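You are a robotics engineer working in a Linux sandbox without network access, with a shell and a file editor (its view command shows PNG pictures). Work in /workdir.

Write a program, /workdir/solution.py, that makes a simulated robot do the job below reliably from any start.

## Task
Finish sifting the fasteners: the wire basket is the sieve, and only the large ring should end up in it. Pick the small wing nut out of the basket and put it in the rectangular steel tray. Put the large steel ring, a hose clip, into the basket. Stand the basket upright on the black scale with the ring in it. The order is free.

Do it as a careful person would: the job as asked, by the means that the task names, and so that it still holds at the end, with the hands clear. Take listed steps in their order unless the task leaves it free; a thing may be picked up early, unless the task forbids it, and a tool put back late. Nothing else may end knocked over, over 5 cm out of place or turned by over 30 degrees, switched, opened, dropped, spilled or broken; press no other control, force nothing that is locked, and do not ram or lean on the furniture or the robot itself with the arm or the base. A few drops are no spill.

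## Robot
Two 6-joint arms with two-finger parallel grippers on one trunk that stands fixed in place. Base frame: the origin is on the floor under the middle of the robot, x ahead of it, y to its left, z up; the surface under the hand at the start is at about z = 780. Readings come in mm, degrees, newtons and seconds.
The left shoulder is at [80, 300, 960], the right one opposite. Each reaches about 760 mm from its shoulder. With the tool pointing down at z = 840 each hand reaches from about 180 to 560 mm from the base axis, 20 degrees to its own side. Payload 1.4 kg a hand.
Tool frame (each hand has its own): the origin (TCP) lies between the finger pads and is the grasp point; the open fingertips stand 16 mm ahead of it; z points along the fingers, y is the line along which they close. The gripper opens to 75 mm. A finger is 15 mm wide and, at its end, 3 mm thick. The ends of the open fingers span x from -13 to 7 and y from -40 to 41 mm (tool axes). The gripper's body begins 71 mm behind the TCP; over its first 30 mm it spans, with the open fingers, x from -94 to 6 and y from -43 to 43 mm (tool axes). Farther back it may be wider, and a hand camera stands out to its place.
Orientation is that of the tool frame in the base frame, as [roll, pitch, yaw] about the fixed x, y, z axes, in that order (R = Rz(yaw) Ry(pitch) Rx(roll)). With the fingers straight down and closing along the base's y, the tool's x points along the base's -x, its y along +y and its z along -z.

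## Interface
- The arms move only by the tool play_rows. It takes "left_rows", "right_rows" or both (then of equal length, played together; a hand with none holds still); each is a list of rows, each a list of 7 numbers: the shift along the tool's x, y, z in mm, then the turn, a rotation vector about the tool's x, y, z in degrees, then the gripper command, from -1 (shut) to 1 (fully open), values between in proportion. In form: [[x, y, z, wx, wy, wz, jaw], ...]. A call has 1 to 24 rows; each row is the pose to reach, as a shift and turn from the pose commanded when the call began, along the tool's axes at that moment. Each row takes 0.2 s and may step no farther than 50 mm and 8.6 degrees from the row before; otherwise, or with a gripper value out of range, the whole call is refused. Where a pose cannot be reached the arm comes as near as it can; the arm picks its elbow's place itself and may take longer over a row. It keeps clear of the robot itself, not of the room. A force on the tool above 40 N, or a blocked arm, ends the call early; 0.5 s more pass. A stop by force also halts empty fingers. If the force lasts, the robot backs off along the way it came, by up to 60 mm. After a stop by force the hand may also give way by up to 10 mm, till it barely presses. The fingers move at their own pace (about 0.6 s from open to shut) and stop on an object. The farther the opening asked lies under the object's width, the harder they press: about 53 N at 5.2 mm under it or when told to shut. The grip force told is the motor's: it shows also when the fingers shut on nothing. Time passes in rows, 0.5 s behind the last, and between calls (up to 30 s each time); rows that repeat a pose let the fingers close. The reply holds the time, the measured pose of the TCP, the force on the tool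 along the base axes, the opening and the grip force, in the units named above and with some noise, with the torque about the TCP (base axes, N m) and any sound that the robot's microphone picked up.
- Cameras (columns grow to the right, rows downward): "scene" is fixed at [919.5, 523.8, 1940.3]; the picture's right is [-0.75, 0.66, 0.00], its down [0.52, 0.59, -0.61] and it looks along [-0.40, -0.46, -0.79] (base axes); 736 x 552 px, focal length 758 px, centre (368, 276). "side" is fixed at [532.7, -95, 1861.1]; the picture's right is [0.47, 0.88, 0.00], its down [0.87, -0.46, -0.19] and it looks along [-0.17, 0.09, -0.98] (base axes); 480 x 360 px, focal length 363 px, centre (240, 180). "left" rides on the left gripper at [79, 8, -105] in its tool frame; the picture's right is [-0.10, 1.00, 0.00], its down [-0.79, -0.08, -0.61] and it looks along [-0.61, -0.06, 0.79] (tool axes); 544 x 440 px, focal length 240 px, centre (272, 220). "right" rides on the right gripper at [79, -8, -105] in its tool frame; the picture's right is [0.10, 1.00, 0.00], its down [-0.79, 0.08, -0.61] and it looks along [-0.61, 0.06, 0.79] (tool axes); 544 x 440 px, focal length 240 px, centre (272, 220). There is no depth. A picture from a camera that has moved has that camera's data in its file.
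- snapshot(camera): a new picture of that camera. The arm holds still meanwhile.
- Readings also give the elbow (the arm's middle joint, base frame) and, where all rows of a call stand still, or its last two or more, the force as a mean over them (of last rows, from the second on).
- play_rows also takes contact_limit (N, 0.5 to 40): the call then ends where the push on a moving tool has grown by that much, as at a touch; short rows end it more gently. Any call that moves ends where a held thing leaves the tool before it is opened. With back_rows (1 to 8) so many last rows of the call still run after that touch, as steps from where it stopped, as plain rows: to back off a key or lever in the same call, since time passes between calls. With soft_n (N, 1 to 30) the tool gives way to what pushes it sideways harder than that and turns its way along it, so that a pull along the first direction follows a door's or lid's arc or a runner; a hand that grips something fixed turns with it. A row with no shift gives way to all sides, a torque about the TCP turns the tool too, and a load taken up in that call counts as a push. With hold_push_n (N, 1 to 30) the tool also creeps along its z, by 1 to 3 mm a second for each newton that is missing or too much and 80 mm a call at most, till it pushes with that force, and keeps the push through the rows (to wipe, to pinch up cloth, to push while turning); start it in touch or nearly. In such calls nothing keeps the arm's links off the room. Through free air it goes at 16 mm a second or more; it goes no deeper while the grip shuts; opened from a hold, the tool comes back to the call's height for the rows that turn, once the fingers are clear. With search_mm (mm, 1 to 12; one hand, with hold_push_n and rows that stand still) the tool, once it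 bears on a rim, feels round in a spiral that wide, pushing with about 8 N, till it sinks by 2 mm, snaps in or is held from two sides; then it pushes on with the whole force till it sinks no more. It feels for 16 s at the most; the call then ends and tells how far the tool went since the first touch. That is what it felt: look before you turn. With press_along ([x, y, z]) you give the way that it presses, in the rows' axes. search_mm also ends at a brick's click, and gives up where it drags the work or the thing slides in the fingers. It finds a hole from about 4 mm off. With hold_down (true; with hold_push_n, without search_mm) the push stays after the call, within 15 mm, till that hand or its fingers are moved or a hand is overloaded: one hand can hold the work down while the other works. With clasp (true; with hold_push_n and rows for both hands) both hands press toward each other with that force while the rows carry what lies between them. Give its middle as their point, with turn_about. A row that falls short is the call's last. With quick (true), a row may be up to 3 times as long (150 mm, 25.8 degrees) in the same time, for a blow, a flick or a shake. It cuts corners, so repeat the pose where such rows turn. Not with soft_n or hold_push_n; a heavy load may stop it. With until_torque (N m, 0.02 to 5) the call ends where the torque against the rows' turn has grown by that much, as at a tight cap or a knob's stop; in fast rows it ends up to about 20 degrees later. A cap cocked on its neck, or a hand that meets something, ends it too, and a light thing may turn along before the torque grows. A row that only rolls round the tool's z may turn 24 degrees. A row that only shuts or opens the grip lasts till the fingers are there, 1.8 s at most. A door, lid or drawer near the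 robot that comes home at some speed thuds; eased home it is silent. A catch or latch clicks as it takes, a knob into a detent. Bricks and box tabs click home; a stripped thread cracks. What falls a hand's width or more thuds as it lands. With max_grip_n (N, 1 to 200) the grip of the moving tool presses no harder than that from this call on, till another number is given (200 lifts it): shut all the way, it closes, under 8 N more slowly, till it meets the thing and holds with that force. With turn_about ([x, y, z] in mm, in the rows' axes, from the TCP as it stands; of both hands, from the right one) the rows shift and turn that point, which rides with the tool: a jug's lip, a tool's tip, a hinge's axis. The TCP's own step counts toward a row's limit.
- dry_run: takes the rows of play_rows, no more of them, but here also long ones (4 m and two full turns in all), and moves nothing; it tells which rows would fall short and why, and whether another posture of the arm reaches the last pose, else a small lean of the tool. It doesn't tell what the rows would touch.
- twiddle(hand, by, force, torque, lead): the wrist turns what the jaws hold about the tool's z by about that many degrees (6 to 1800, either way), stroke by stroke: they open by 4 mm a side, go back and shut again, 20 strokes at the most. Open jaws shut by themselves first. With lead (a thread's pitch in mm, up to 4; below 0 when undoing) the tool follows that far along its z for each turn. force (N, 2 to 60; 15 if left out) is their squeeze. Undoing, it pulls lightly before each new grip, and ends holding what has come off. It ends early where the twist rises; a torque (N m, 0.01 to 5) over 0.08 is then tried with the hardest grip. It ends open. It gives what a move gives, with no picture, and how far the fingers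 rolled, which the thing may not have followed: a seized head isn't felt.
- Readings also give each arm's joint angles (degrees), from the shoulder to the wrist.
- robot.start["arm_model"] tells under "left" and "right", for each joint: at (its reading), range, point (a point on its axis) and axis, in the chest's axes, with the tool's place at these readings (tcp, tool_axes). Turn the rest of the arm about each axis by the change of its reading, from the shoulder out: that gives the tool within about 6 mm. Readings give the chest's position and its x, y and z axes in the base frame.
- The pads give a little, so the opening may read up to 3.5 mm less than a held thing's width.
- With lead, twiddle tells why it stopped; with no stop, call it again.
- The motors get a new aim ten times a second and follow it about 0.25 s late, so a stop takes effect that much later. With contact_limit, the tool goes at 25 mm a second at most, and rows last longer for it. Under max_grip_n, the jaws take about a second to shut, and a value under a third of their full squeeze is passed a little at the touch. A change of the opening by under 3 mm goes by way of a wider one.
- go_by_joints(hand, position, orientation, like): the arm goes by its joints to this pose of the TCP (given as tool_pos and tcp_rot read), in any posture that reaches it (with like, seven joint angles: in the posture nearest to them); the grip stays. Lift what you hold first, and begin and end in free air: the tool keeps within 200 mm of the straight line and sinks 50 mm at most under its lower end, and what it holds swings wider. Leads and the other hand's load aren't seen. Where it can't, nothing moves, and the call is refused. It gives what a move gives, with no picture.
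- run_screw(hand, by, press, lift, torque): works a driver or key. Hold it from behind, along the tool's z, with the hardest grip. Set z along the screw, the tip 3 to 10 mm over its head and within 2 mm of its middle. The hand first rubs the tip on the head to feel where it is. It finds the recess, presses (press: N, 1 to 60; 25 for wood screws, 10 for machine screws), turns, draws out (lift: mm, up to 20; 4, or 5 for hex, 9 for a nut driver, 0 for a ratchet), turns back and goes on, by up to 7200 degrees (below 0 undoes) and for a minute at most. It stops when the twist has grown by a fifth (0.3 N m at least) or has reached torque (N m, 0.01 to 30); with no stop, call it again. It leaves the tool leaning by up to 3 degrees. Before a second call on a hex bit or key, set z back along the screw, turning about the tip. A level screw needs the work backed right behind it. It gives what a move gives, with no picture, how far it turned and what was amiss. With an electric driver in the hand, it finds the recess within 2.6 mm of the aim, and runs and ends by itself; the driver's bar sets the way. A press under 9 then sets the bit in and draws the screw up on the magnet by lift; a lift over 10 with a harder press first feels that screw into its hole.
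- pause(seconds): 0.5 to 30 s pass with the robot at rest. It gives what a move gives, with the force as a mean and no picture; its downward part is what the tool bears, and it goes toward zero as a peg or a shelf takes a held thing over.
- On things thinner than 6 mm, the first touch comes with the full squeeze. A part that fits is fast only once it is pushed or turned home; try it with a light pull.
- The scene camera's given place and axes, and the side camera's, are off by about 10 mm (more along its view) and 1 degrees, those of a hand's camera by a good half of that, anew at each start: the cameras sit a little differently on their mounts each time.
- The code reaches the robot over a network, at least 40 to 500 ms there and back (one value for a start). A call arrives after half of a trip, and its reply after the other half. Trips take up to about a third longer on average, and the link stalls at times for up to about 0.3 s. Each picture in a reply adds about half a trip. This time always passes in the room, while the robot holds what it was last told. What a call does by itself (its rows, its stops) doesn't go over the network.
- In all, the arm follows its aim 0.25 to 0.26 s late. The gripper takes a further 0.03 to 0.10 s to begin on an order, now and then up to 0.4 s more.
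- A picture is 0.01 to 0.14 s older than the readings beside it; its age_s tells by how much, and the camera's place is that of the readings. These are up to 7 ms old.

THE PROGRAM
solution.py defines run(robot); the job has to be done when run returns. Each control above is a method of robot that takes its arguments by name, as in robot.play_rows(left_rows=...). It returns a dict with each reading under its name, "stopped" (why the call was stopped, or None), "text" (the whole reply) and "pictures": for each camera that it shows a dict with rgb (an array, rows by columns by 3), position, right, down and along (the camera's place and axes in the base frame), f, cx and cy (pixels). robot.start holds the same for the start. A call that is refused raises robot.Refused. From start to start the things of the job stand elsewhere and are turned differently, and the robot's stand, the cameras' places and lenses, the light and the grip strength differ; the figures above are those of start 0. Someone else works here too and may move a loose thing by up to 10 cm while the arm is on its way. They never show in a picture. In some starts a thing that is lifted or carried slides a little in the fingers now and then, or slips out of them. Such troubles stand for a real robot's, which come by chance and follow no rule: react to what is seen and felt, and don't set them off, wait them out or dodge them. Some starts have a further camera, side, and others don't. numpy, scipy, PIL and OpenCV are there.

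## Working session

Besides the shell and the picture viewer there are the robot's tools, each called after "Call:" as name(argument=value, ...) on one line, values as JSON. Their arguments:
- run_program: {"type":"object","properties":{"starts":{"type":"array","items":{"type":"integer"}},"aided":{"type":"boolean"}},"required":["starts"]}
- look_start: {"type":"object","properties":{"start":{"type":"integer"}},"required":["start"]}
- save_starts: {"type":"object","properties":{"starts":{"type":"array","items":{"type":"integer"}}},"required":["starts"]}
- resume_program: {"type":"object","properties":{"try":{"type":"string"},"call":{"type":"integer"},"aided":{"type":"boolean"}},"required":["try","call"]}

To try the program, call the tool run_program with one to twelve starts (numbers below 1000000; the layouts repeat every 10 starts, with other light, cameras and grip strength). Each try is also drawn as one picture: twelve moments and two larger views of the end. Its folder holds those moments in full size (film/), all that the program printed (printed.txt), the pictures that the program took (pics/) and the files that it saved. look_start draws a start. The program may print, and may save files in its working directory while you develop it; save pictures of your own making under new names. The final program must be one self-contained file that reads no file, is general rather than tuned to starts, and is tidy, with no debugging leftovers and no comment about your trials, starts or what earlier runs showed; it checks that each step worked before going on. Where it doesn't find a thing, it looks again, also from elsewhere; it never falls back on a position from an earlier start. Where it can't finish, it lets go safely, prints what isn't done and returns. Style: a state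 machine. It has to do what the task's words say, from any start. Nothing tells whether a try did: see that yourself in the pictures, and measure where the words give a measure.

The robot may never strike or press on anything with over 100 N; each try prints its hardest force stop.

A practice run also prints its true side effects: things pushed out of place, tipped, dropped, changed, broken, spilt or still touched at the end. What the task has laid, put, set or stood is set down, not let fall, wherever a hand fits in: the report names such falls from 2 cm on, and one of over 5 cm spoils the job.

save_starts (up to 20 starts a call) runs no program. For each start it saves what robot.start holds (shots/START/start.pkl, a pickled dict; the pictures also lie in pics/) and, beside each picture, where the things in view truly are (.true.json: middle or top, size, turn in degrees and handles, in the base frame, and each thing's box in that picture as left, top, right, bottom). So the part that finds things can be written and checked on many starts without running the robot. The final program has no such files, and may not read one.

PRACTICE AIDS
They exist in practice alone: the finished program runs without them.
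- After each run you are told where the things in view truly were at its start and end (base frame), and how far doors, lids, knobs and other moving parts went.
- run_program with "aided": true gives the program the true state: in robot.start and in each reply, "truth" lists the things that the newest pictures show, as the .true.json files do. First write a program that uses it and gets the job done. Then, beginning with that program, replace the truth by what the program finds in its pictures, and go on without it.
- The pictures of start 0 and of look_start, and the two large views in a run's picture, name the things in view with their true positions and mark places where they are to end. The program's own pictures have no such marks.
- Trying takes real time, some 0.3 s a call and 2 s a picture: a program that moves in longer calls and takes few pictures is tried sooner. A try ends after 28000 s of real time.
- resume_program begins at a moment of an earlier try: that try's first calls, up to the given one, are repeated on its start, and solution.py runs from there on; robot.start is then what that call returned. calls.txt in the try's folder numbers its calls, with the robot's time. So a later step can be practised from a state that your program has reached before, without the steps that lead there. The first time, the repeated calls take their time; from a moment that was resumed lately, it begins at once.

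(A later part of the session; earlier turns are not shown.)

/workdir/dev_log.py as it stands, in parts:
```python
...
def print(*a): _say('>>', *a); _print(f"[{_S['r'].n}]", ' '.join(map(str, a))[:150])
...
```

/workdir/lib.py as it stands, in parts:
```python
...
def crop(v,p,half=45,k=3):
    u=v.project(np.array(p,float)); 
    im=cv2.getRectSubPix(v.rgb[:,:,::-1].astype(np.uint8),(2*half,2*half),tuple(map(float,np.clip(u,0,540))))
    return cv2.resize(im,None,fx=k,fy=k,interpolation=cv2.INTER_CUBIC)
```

Call:
run_program(starts=[700120,311121,422232,533343,644454,755565,866676,977787,188898,299909,123451,234562])

```text
start 700120: the program ran to its end; ended at 215 s after 144 calls; force stops 0; side effects: none; picture: runs/030_start700120/film.png
truly, at the start (base frame, mm): wing nut middle [450.0, -50.0, 798.0], turned -90.0 degrees; drain tray middle [501.0, -278.0, 791.0], turned 10.0 degrees; hose clip middle [322.0, -34.0, 786.0], turned -12.0 degrees; wire basket middle [450.0, -50.0, 811.0], turned -90.0 degrees; parts scale pan top [488.0, 170.0, 798.0], turned -90.0 degrees; parts scale tare button middle [384.0, 115.0, 799.0], slid to -0.0 (shut 0.0, open 2.0); parts scale middle [470.0, 170.0, 789.0], turned -90.0 degrees
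truly, at the end (base frame, mm): wing nut middle [499.0, -282.0, 794.0], turned -101.0 degrees; drain tray middle [501.0, -278.0, 791.0], turned 10.0 degrees; hose clip middle [492.0, 169.0, 812.0], turned -19.0 degrees; wire basket middle [490.0, 170.0, 829.0], turned -90.0 degrees; parts scale pan top [488.0, 170.0, 798.0], turned -90.0 degrees; parts scale tare button middle [384.0, 115.0, 799.0], slid to -0.0 (shut 0.0, open 2.0); parts scale middle [470.0, 170.0, 789.0], turned -90.0 degrees; vice jaw middle [269.0, -790.0, 850.0], slid to 0.0 (shut 0.0, open 80.0); vice screw bar middle [195.0, -790.0, 826.0], turned to 0.0 degrees (shut 0.0, open 200.0)
truly, parts that move: parts scale tare button slides from 0 (shut) to 2 (open) mm: -0 at the start, -0 to -0 on the way, -0 at the end; vice jaw slides from 0 (shut) to 80 (open) mm: 0 at the start, 0 to 0 on the way, 0 at the end; vice screw bar turns from 0 (shut) to 200 (open) degrees: 0 at the start, 0 to 0 on the way, 0 at the end
done: the wing nut in the tray
done: the ring in the basket
done: the basket upright on the scale

start 311121: the program ran to its end; ended at 212 s after 160 calls; force stops 0; side effects: none; picture: runs/030_start311121/film.png
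truly, at the start (base frame, mm): wing nut middle [450.0, 0.0, 798.0], turned -90.0 degrees; drain tray middle [372.0, -209.0, 791.0], turned -174.0 degrees; hose clip middle [326.0, -25.0, 786.0], turned 17.0 degrees; wire basket middle [450.0, 0.0, 811.0], turned -90.0 degrees; parts scale pan top [488.0, 220.0, 798.0], turned -90.0 degrees; parts scale tare button middle [384.0, 165.0, 799.0], slid to -0.0 (shut 0.0, open 2.0); parts scale middle [470.0, 220.0, 789.0], turned -90.0 degrees; rusty flat bar middle [818.0, -240.0, 785.0], turned -152.0 degrees; rag middle [658.0, -652.0, 783.0], its own corners [[547.0, -552.0, 783.0], [556.0, -756.0, 783.0], [761.0, -748.0, 783.0], [753.0, -544.0, 784.0]], 100% lying open
truly, at the end (base frame, mm): wing nut middle [373.0, -212.0, 794.0], turned -103.0 degrees; drain tray middle [372.0, -209.0, 791.0], turned -174.0 degrees; hose clip middle [496.0, 221.0, 812.0], turned 30.0 degrees; wire basket middle [491.0, 222.0, 829.0], turned -90.0 degrees; parts scale pan top [488.0, 220.0, 798.0], turned -90.0 degrees; parts scale tare button middle [384.0, 165.0, 799.0], slid to -0.0 (shut 0.0, open 2.0); parts scale middle [470.0, 220.0, 789.0], turned -90.0 degrees; vice jaw middle [270.0, -740.0, 850.0], slid to 0.0 (shut 0.0, open 80.0); vice screw bar middle [195.0, -740.0, 826.0], turned to 0.0 degrees (shut 0.0, open 200.0)
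truly, parts that move: parts scale tare button slides from 0 (shut) to 2 (open) mm: -0 at the start, -0 to -0 on the way, -0 at the end; vice jaw slides from 0 (shut) to 80 (open) mm: 0 at the start, 0 to 0 on the way, 0 at the end; vice screw bar turns from 0 (shut) to 200 (open) degrees: 0 at the start, 0 to 0 on the way, 0 at the end
grasp: the basket has moved
done: the wing nut in the tray
done: the ring in the basket
done: the basket upright on the scale

start 422232: the program ran to its end; ended at 212 s after 147 calls; force stops 0; side effects: none; picture: runs/030_start422232/film.png
truly, at the start (base frame, mm): wing nut middle [400.0, 0.0, 798.0], turned -90.0 degrees; drain tray middle [333.0, -258.0, 791.0], turned -103.0 degrees; hose clip middle [255.0, -47.0, 786.0], turned -2.0 degrees; wire basket middle [400.0, 0.0, 811.0], turned -90.0 degrees; parts scale pan top [438.0, 220.0, 798.0], turned -90.0 degrees; parts scale tare button middle [334.0, 165.0, 799.0], slid to -0.0 (shut 0.0, open 2.0); parts scale middle [420.0, 220.0, 789.0], turned -90.0 degrees
truly, at the end (base frame, mm): wing nut middle [331.0, -263.0, 794.0], turned -111.0 degrees; drain tray middle [333.0, -258.0, 791.0], turned -103.0 degrees; hose clip middle [438.0, 217.0, 812.0], turned -100.0 degrees; wire basket middle [440.0, 221.0, 829.0], turned -89.0 degrees; parts scale pan top [438.0, 220.0, 798.0], turned -90.0 degrees; parts scale tare button middle [334.0, 165.0, 799.0], slid to -0.0 (shut 0.0, open 2.0); parts scale middle [420.0, 220.0, 789.0], turned -90.0 degrees; vice jaw middle [219.0, -740.0, 850.0], slid to 0.0 (shut 0.0, open 80.0); sooty piston middle [645.0, 450.0, 819.0], turned -50.0 degrees
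truly, parts that move: parts scale tare button slides from 0 (shut) to 2 (open) mm: -0 at the start, -0 to -0 on the way, -0 at the end; vice jaw slides from 0 (shut) to 80 (open) mm: 0 at the start, 0 to 0 on the way, 0 at the end
done: the wing nut in the tray
done: the ring in the basket
done: the basket upright on the scale

start 533343: the program ran to its end; ended at 230 s after 169 calls; force stops 0; side effects: none; picture: runs/030_start533343/film.png
truly, at the start (base frame, mm): wing nut middle [500.0, 50.0, 798.0], turned -90.0 degrees; drain tray middle [464.0, -224.0, 791.0], turned -166.0 degrees; hose clip middle [375.0, -16.0, 786.0], turned -85.0 degrees; wire basket middle [500.0, 50.0, 811.0], turned -90.0 degrees; parts scale pan top [538.0, 270.0, 798.0], turned -90.0 degrees; parts scale tare button middle [434.0, 215.0, 799.0], slid to -0.0 (shut 0.0, open 2.0); parts scale middle [520.0, 270.0, 789.0], turned -90.0 degrees; vice jaw middle [320.0, -690.0, 850.0], slid to 0.0 (shut 0.0, open 80.0); vice screw bar middle [245.0, -690.0, 826.0], turned to 0.0 degrees (shut 0.0, open 200.0); rag middle [708.0, -602.0, 783.0], its own corners [[597.0, -502.0, 783.0], [606.0, -706.0, 783.0], [811.0, -698.0, 783.0], [803.0, -494.0, 784.0]], 100% lying open
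truly, at the end (base frame, mm): wing nut middle [466.0, -227.0, 794.0], turned -92.0 degrees; drain tray middle [464.0, -224.0, 791.0], turned -167.0 degrees; hose clip middle [539.0, 270.0, 812.0], turned -42.0 degrees; wire basket middle [540.0, 268.0, 829.0], turned -90.0 degrees; parts scale pan top [538.0, 270.0, 798.0], turned -90.0 degrees; parts scale tare button middle [434.0, 215.0, 799.0], slid to -0.0 (shut 0.0, open 2.0); vice jaw middle [320.0, -690.0, 850.0], slid to 0.0 (shut 0.0, open 80.0); vice screw bar middle [245.0, -690.0, 826.0], turned to 0.0 degrees (shut 0.0, open 200.0); parts scale middle [520.0, 270.0, 789.0], turned -90.0 degrees
truly, parts that move: parts scale tare button slides from 0 (shut) to 2 (open) mm: -0 at the start, -0 to -0 on the way, -0 at the end; vice jaw slides from 0 (shut) to 80 (open) mm: 0 at the start, 0 to 0 on the way, 0 at the end; vice screw bar turns from 0 (shut) to 200 (open) degrees: 0 at the start, 0 to 0 on the way, 0 at the end
grasp: the ring has moved
done: the wing nut in the tray
done: the ring in the basket
done: the basket upright on the scale

start 644454: the program ran to its end; ended at 236 s after 152 calls; force stops 0; side effects: none; picture: runs/030_start644454/film.png
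truly, at the start (base frame, mm): wing nut middle [450.0, -50.0, 798.0], turned -90.0 degrees; drain tray middle [493.0, -321.0, 791.0], turned 62.0 degrees; hose clip middle [294.0, 144.0, 786.0], turned -154.0 degrees; wire basket middle [450.0, -50.0, 811.0], turned -90.0 degrees; parts scale pan top [488.0, 170.0, 798.0], turned -90.0 degrees; parts scale tare button middle [384.0, 115.0, 799.0], slid to -0.0 (shut 0.0, open 2.0); parts scale middle [470.0, 170.0, 789.0], turned -90.0 degrees
truly, at the end (base frame, mm): wing nut middle [494.0, -322.0, 794.0], turned -90.0 degrees; drain tray middle [493.0, -321.0, 791.0], turned 62.0 degrees; hose clip middle [496.0, 174.0, 812.0], turned 148.0 degrees; wire basket middle [491.0, 172.0, 829.0], turned -90.0 degrees; parts scale pan top [488.0, 170.0, 798.0], turned -90.0 degrees; parts scale tare button middle [384.0, 115.0, 799.0], slid to -0.0 (shut 0.0, open 2.0); parts scale middle [470.0, 170.0, 789.0], turned -90.0 degrees; vice jaw middle [269.0, -790.0, 850.0], slid to 0.0 (shut 0.0, open 80.0); vice screw bar middle [195.0, -790.0, 826.0], turned to 0.0 degrees (shut 0.0, open 200.0)
truly, parts that move: parts scale tare button slides from 0 (shut) to 2 (open) mm: -0 at the start, -0 to -0 on the way, -0 at the end; vice jaw slides from 0 (shut) to 80 (open) mm: 0 at the start, 0 to 0 on the way, 0 at the end; vice screw bar turns from 0 (shut) to 200 (open) degrees: 0 at the start, 0 to 0 on the way, 0 at the end; top spares chest drawer slides from 0 (shut) to 315 (open) mm: 0 at the start, 0 to 0 on the way, 0 at the end
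done: the wing nut in the tray
done: the ring in the basket
done: the basket upright on the scale

start 755565: the program ran to its end; ended at 188 s after 143 calls; force stops 0; side effects: none; picture: runs/030_start755565/film.png
truly, at the start (base frame, mm): wing nut middle [400.0, 0.0, 798.0], turned -90.0 degrees; drain tray middle [438.0, -259.0, 791.0], turned -97.0 degrees; hose clip middle [252.0, 161.0, 786.0], turned -22.0 degrees; wire basket middle [400.0, 0.0, 811.0], turned -90.0 degrees; parts scale pan top [438.0, 220.0, 798.0], turned -90.0 degrees; parts scale tare button middle [334.0, 165.0, 799.0], slid to -0.0 (shut 0.0, open 2.0); parts scale middle [420.0, 220.0, 789.0], turned -90.0 degrees; rusty flat bar middle [768.0, -240.0, 785.0], turned -152.0 degrees; pale bristled brush middle [793.0, -274.0, 841.0], turned 54.0 degrees; dark bristled brush middle [815.0, -401.0, 786.0], turned 163.0 degrees; rag middle [608.0, -652.0, 783.0], its own corners [[497.0, -552.0, 783.0], [506.0, -756.0, 783.0], [711.0, -748.0, 783.0], [703.0, -544.0, 784.0]], 100% lying open
truly, at the end (base frame, mm): wing nut middle [437.0, -260.0, 794.0], turned -94.0 degrees; drain tray middle [438.0, -259.0, 791.0], turned -97.0 degrees; hose clip middle [444.0, 220.0, 812.0], turned 69.0 degrees; wire basket middle [437.0, 220.0, 829.0], turned -90.0 degrees; parts scale pan top [438.0, 220.0, 798.0], turned -90.0 degrees; parts scale tare button middle [334.0, 165.0, 799.0], slid to -0.0 (shut 0.0, open 2.0); parts scale middle [420.0, 220.0, 789.0], turned -90.0 degrees; vice jaw middle [220.0, -740.0, 850.0], slid to 0.0 (shut 0.0, open 80.0); vice screw bar middle [145.0, -740.0, 826.0], turned to 0.0 degrees (shut 0.0, open 200.0);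 sooty piston middle [645.0, 450.0, 819.0], turned -50.0 degrees
truly, parts that move: parts scale tare button slides from 0 (shut) to 2 (open) mm: -0 at the start, -0 to -0 on the way, -0 at the end; vice jaw slides from 0 (shut) to 80 (open) mm: 0 at the start, 0 to 0 on the way, 0 at the end; vice screw bar turns from 0 (shut) to 200 (open) degrees: 0 at the start, 0 to 0 on the way, 0 at the end
done: the wing nut in the tray
done: the ring in the basket
done: the basket upright on the scale

start 866676: the program ran to its end; ended at 195 s after 146 calls; force stops 0; side effects: none; picture: runs/030_start866676/film.png
truly, at the start (base frame, mm): wing nut middle [450.0, 0.0, 798.0], turned -90.0 degrees; drain tray middle [396.0, -302.0, 791.0], turned -95.0 degrees; hose clip middle [358.0, -64.0, 786.0], turned 84.0 degrees; wire basket middle [450.0, 0.0, 811.0], turned -90.0 degrees; parts scale pan top [488.0, 220.0, 798.0], turned -90.0 degrees; parts scale tare button middle [384.0, 165.0, 799.0], slid to -0.0 (shut 0.0, open 2.0); parts scale middle [470.0, 220.0, 789.0], turned -90.0 degrees
truly, at the end (base frame, mm): wing nut middle [393.0, -306.0, 794.0], turned -90.0 degrees; drain tray middle [396.0, -302.0, 791.0], turned -95.0 degrees; hose clip middle [500.0, 222.0, 812.0], turned 75.0 degrees; wire basket middle [492.0, 222.0, 829.0], turned -89.0 degrees; parts scale pan top [488.0, 220.0, 798.0], turned -90.0 degrees; parts scale tare button middle [384.0, 165.0, 799.0], slid to -0.0 (shut 0.0, open 2.0); parts scale middle [470.0, 220.0, 789.0], turned -90.0 degrees; vice jaw middle [269.0, -740.0, 850.0], slid to 0.0 (shut 0.0, open 80.0); vice screw bar middle [195.0, -740.0, 826.0], turned to 0.0 degrees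 (shut 0.0, open 200.0)
truly, parts that move: parts scale tare button slides from 0 (shut) to 2 (open) mm: -0 at the start, -0 to -0 on the way, -0 at the end; vice jaw slides from 0 (shut) to 80 (open) mm: 0 at the start, 0 to 0 on the way, 0 at the end; vice screw bar turns from 0 (shut) to 200 (open) degrees: 0 at the start, 0 to 0 on the way, 0 at the end
done: the wing nut in the tray
done: the ring in the basket
done: the basket upright on the scale

start 977787: the program ran to its end; ended at 235 s after 170 calls; force stops 0; side effects: none; picture: runs/030_start977787/film.png
truly, at the start (base frame, mm): wing nut middle [450.0, -50.0, 798.0], turned -90.0 degrees; drain tray middle [520.0, -326.0, 791.0], turned 42.0 degrees; hose clip middle [299.0, 51.0, 786.0], turned 37.0 degrees; wire basket middle [450.0, -50.0, 811.0], turned -90.0 degrees; parts scale pan top [488.0, 170.0, 798.0], turned -90.0 degrees; parts scale tare button middle [384.0, 115.0, 799.0], slid to -0.0 (shut 0.0, open 2.0); parts scale middle [470.0, 170.0, 789.0], turned -90.0 degrees
truly, at the end (base frame, mm): wing nut middle [522.0, -327.0, 794.0], turned -108.0 degrees; drain tray middle [519.0, -326.0, 791.0], turned 42.0 degrees; hose clip middle [497.0, 169.0, 812.0], turned 41.0 degrees; wire basket middle [490.0, 171.0, 829.0], turned -90.0 degrees; parts scale pan top [488.0, 170.0, 798.0], turned -90.0 degrees; parts scale tare button middle [384.0, 115.0, 799.0], slid to -0.0 (shut 0.0, open 2.0); parts scale middle [470.0, 170.0, 789.0], turned -90.0 degrees; vice jaw middle [269.0, -790.0, 850.0], slid to 0.0 (shut 0.0, open 80.0); vice screw bar middle [195.0, -790.0, 826.0], turned to 0.0 degrees (shut 0.0, open 200.0)
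truly, parts that move: parts scale tare button slides from 0 (shut) to 2 (open) mm: -0 at the start, -0 to -0 on the way, -0 at the end; vice jaw slides from 0 (shut) to 80 (open) mm: 0 at the start, 0 to 0 on the way, 0 at the end; vice screw bar turns from 0 (shut) to 200 (open) degrees: 0 at the start, 0 to 0 on the way, 0 at the end
grasp: the ring has moved
done: the wing nut in the tray
done: the ring in the basket
done: the basket upright on the scale

start 188898: the program ran to its end; ended at 184 s after 143 calls; force stops 0; side effects: none; picture: runs/030_start188898/film.png
truly, at the start (base frame, mm): wing nut middle [500.0, -50.0, 798.0], turned -90.0 degrees; drain tray middle [442.0, -304.0, 791.0], turned -1.0 degrees; hose clip middle [391.0, -117.0, 786.0], turned 132.0 degrees; wire basket middle [500.0, -50.0, 811.0], turned -90.0 degrees; parts scale pan top [538.0, 170.0, 798.0], turned -90.0 degrees; parts scale tare button middle [434.0, 115.0, 799.0], slid to -0.0 (shut 0.0, open 2.0); parts scale middle [520.0, 170.0, 789.0], turned -90.0 degrees
truly, at the end (base frame, mm): wing nut middle [439.0, -308.0, 794.0], turned -90.0 degrees; drain tray middle [442.0, -304.0, 791.0], turned -1.0 degrees; hose clip middle [549.0, 173.0, 812.0], turned 123.0 degrees; wire basket middle [542.0, 173.0, 829.0], turned -89.0 degrees; parts scale pan top [538.0, 170.0, 798.0], turned -90.0 degrees; parts scale tare button middle [434.0, 115.0, 799.0], slid to -0.0 (shut 0.0, open 2.0); parts scale middle [520.0, 170.0, 789.0], turned -90.0 degrees
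truly, parts that move: parts scale tare button slides from 0 (shut) to 2 (open) mm: -0 at the start, -0 to -0 on the way, -0 at the end
done: the wing nut in the tray
done: the ring in the basket
done: the basket upright on the scale

start 299909: the program ran to its end; ended at 185 s after 149 calls; force stops 0; side effects: none; picture: runs/030_start299909/film.png
truly, at the start (base frame, mm): wing nut middle [500.0, -50.0, 798.0], turned -90.0 degrees; drain tray middle [454.0, -299.0, 791.0], turned 89.0 degrees; hose clip middle [381.0, -92.0, 786.0], turned -75.0 degrees; wire basket middle [500.0, -50.0, 811.0], turned -90.0 degrees; parts scale pan top [538.0, 170.0, 798.0], turned -90.0 degrees; parts scale middle [520.0, 170.0, 789.0], turned -90.0 degrees; parts scale tare button middle [434.0, 115.0, 799.0], slid to -0.0 (shut 0.0, open 2.0); sooty piston middle [745.0, 400.0, 819.0], turned -50.0 degrees; top spares chest drawer middle [488.0, 420.0, 537.0], slid to 0.0 (shut 0.0, open 315.0); gudgeon pin middle [740.0, 460.0, 805.0], turned -90.0 degrees
truly, at the end (base frame, mm): wing nut middle [451.0, -305.0, 794.0], turned -88.0 degrees; drain tray middle [454.0, -299.0, 791.0], turned 89.0 degrees; hose clip middle [539.0, 166.0, 812.0], turned -98.0 degrees; wire basket middle [540.0, 167.0, 829.0], turned -90.0 degrees; parts scale pan top [538.0, 170.0, 798.0], turned -90.0 degrees; parts scale tare button middle [434.0, 115.0, 799.0], slid to -0.0 (shut 0.0, open 2.0); parts scale middle [520.0, 170.0, 789.0], turned -90.0 degrees
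truly, parts that move: parts scale tare button slides from 0 (shut) to 2 (open) mm: -0 at the start, -0 to -0 on the way, -0 at the end; top spares chest drawer slides from 0 (shut) to 315 (open) mm: 0 at the start, 0 to 0 on the way, 0 at the end
done: the wing nut in the tray
done: the ring in the basket
done: the basket upright on the scale

start 123451: the program ran to its end; ended at 195 s after 152 calls; force stops 0; side effects: none; picture: runs/030_start123451/film.png
truly, at the start (base frame, mm): wing nut middle [450.0, 0.0, 798.0], turned -90.0 degrees; drain tray middle [372.0, -209.0, 791.0], turned -174.0 degrees; hose clip middle [326.0, -25.0, 786.0], turned 17.0 degrees; wire basket middle [450.0, 0.0, 811.0], turned -90.0 degrees; parts scale pan top [488.0, 220.0, 798.0], turned -90.0 degrees; parts scale tare button middle [384.0, 165.0, 799.0], slid to -0.0 (shut 0.0, open 2.0); parts scale middle [470.0, 220.0, 789.0], turned -90.0 degrees; rusty flat bar middle [818.0, -240.0, 785.0], turned -152.0 degrees; rag middle [658.0, -652.0, 783.0], its own corners [[547.0, -552.0, 783.0], [556.0, -756.0, 783.0], [761.0, -748.0, 783.0], [753.0, -544.0, 784.0]], 100% lying open
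truly, at the end (base frame, mm): wing nut middle [369.0, -212.0, 794.0], turned -102.0 degrees; drain tray middle [372.0, -209.0, 791.0], turned -174.0 degrees; hose clip middle [495.0, 223.0, 812.0], turned 30.0 degrees; wire basket middle [489.0, 224.0, 829.0], turned -90.0 degrees; parts scale pan top [488.0, 220.0, 798.0], turned -90.0 degrees; parts scale tare button middle [384.0, 165.0, 799.0], slid to -0.0 (shut 0.0, open 2.0); parts scale middle [470.0, 220.0, 789.0], turned -90.0 degrees; vice jaw middle [270.0, -740.0, 850.0], slid to 0.0 (shut 0.0, open 80.0); vice screw bar middle [195.0, -740.0, 826.0], turned to 0.0 degrees (shut 0.0, open 200.0)
truly, parts that move: parts scale tare button slides from 0 (shut) to 2 (open) mm: -0 at the start, -0 to -0 on the way, -0 at the end; vice jaw slides from 0 (shut) to 80 (open) mm: 0 at the start, 0 to 0 on the way, 0 at the end; vice screw bar turns from 0 (shut) to 200 (open) degrees: 0 at the start, 0 to 0 on the way, 0 at the end
done: the wing nut in the tray
done: the ring in the basket
done: the basket upright on the scale

start 234562: the program ran to its end; ended at 236 s after 156 calls; force stops 0; side effects: none; picture: runs/030_start234562/film.png
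truly, at the start (base frame, mm): wing nut middle [400.0, 0.0, 798.0], turned -90.0 degrees; drain tray middle [333.0, -258.0, 791.0], turned -103.0 degrees; hose clip middle [255.0, -47.0, 786.0], turned -2.0 degrees; wire basket middle [400.0, 0.0, 811.0], turned -90.0 degrees; parts scale pan top [438.0, 220.0, 798.0], turned -90.0 degrees; parts scale middle [420.0, 220.0, 789.0], turned -90.0 degrees; parts scale tare button middle [334.0, 165.0, 799.0], slid to -0.0 (shut 0.0, open 2.0); rusty flat bar middle [768.0, -240.0, 785.0], turned -152.0 degrees; smallest gear middle [780.0, 156.0, 825.0], turned -62.0 degrees; pale bristled brush middle [793.0, -274.0, 841.0], turned 54.0 degrees; largest gear middle [775.0, 160.0, 786.0], turned -80.0 degrees; small gear middle [780.0, 157.0, 812.0], turned -85.0 degrees; large gear middle [781.0, 159.0, 799.0], turned -40.0 degrees; rag middle [608.0, -652.0, 783.0], its own corners [[497.0, -552.0, 783.0], [506.0, -756.0, 783.0], [711.0, -748.0, 783.0], [703.0, -544.0, 784.0]], 100% lying open; dark bristled brush middle [815.0, -401.0, 786.0], turned 163.0 degrees
truly, at the end (base frame, mm): wing nut middle [327.0, -260.0, 794.0], turned -106.0 degrees; drain tray middle [333.0, -258.0, 791.0], turned -103.0 degrees; hose clip middle [446.0, 215.0, 812.0], turned 94.0 degrees; wire basket middle [438.0, 222.0, 829.0], turned -89.0 degrees; parts scale pan top [438.0, 220.0, 798.0], turned -90.0 degrees; parts scale tare button middle [334.0, 165.0, 799.0], slid to -0.0 (shut 0.0, open 2.0); parts scale middle [420.0, 220.0, 789.0], turned -90.0 degrees; vice jaw middle [220.0, -740.0, 850.0], slid to 0.0 (shut 0.0, open 80.0); vice screw bar middle [145.0, -740.0, 826.0], turned to 0.0 degrees (shut 0.0, open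 200.0); sooty piston middle [645.0, 450.0, 819.0], turned -50.0 degrees
truly, parts that move: parts scale tare button slides from 0 (shut) to 2 (open) mm: -0 at the start, -0 to -0 on the way, -0 at the end; vice jaw slides from 0 (shut) to 80 (open) mm: 0 at the start, 0 to 0 on the way, 0 at the end; vice screw bar turns from 0 (shut) to 200 (open) degrees: 0 at the start, 0 to 0 on the way, 0 at the end
grasp: the ring has moved
done: the wing nut in the tray
done: the ring in the basket
done: the basket upright on the scale
```

```bash
cd /workdir && python3 -c "
import glob
from PIL import Image, ImageDraw
ds=sorted(glob.glob('runs/029_start*'))+sorted(glob.glob('runs/030_start*'))
W,H=320,240
m=Image.new('RGB',(W*6,H*4))
for i,d in enumerate(ds):
    im=Image.open(d+'/film.png').convert('RGB').crop((986,400,1253,600)).resize((W,H),Image.LANCZOS)
    ImageDraw.Draw(im).text((4,4),d.split('/')[1],fill='yellow')
    m.paste(im,((i%6)*W,(i//6)*H))
m.save('ends_029_030.png'); print(len(ds))
"; grep -hv '^done' runs/029_start*/printed.txt runs/030_start*/printed.txt | sort | uniq -c; cmp solution.py bak/final_029.py && echo unchanged
```

```text
24
      1 grasp: the basket has moved
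      1 grasp: the fingers missed the ring
      4 grasp: the ring has moved
unchanged
```

View /workdir/ends_029_030.png

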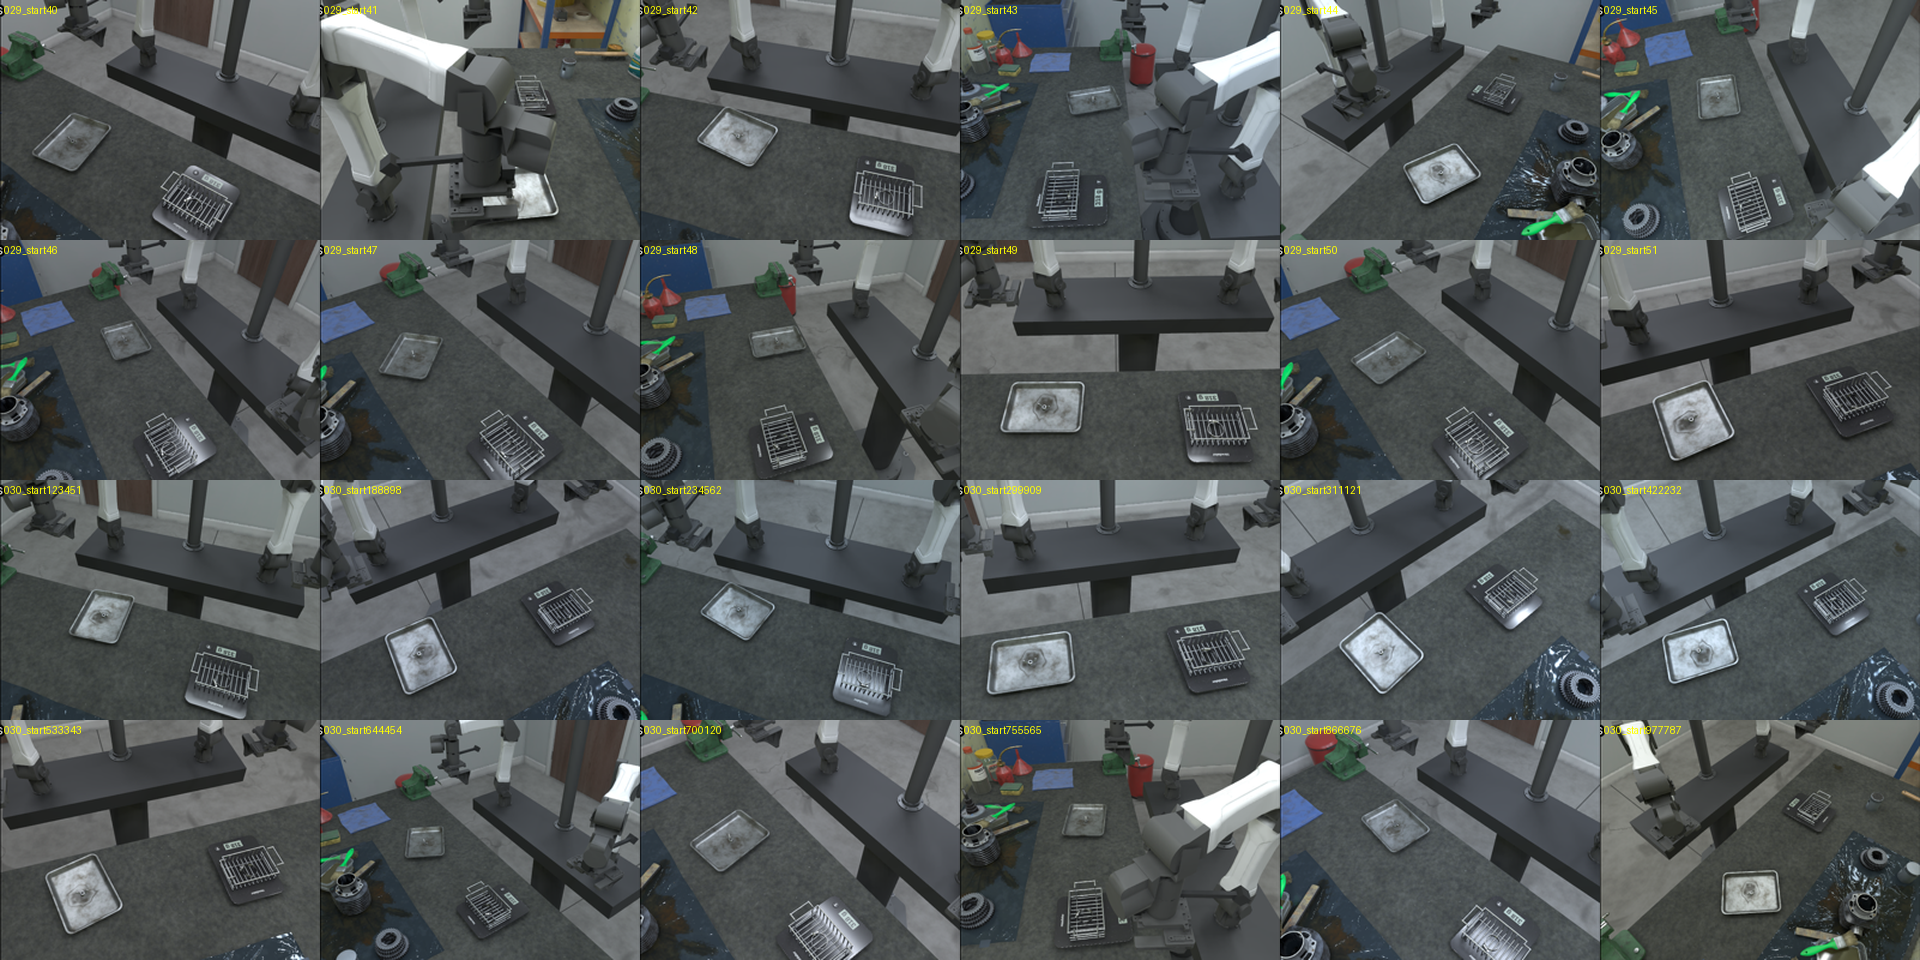

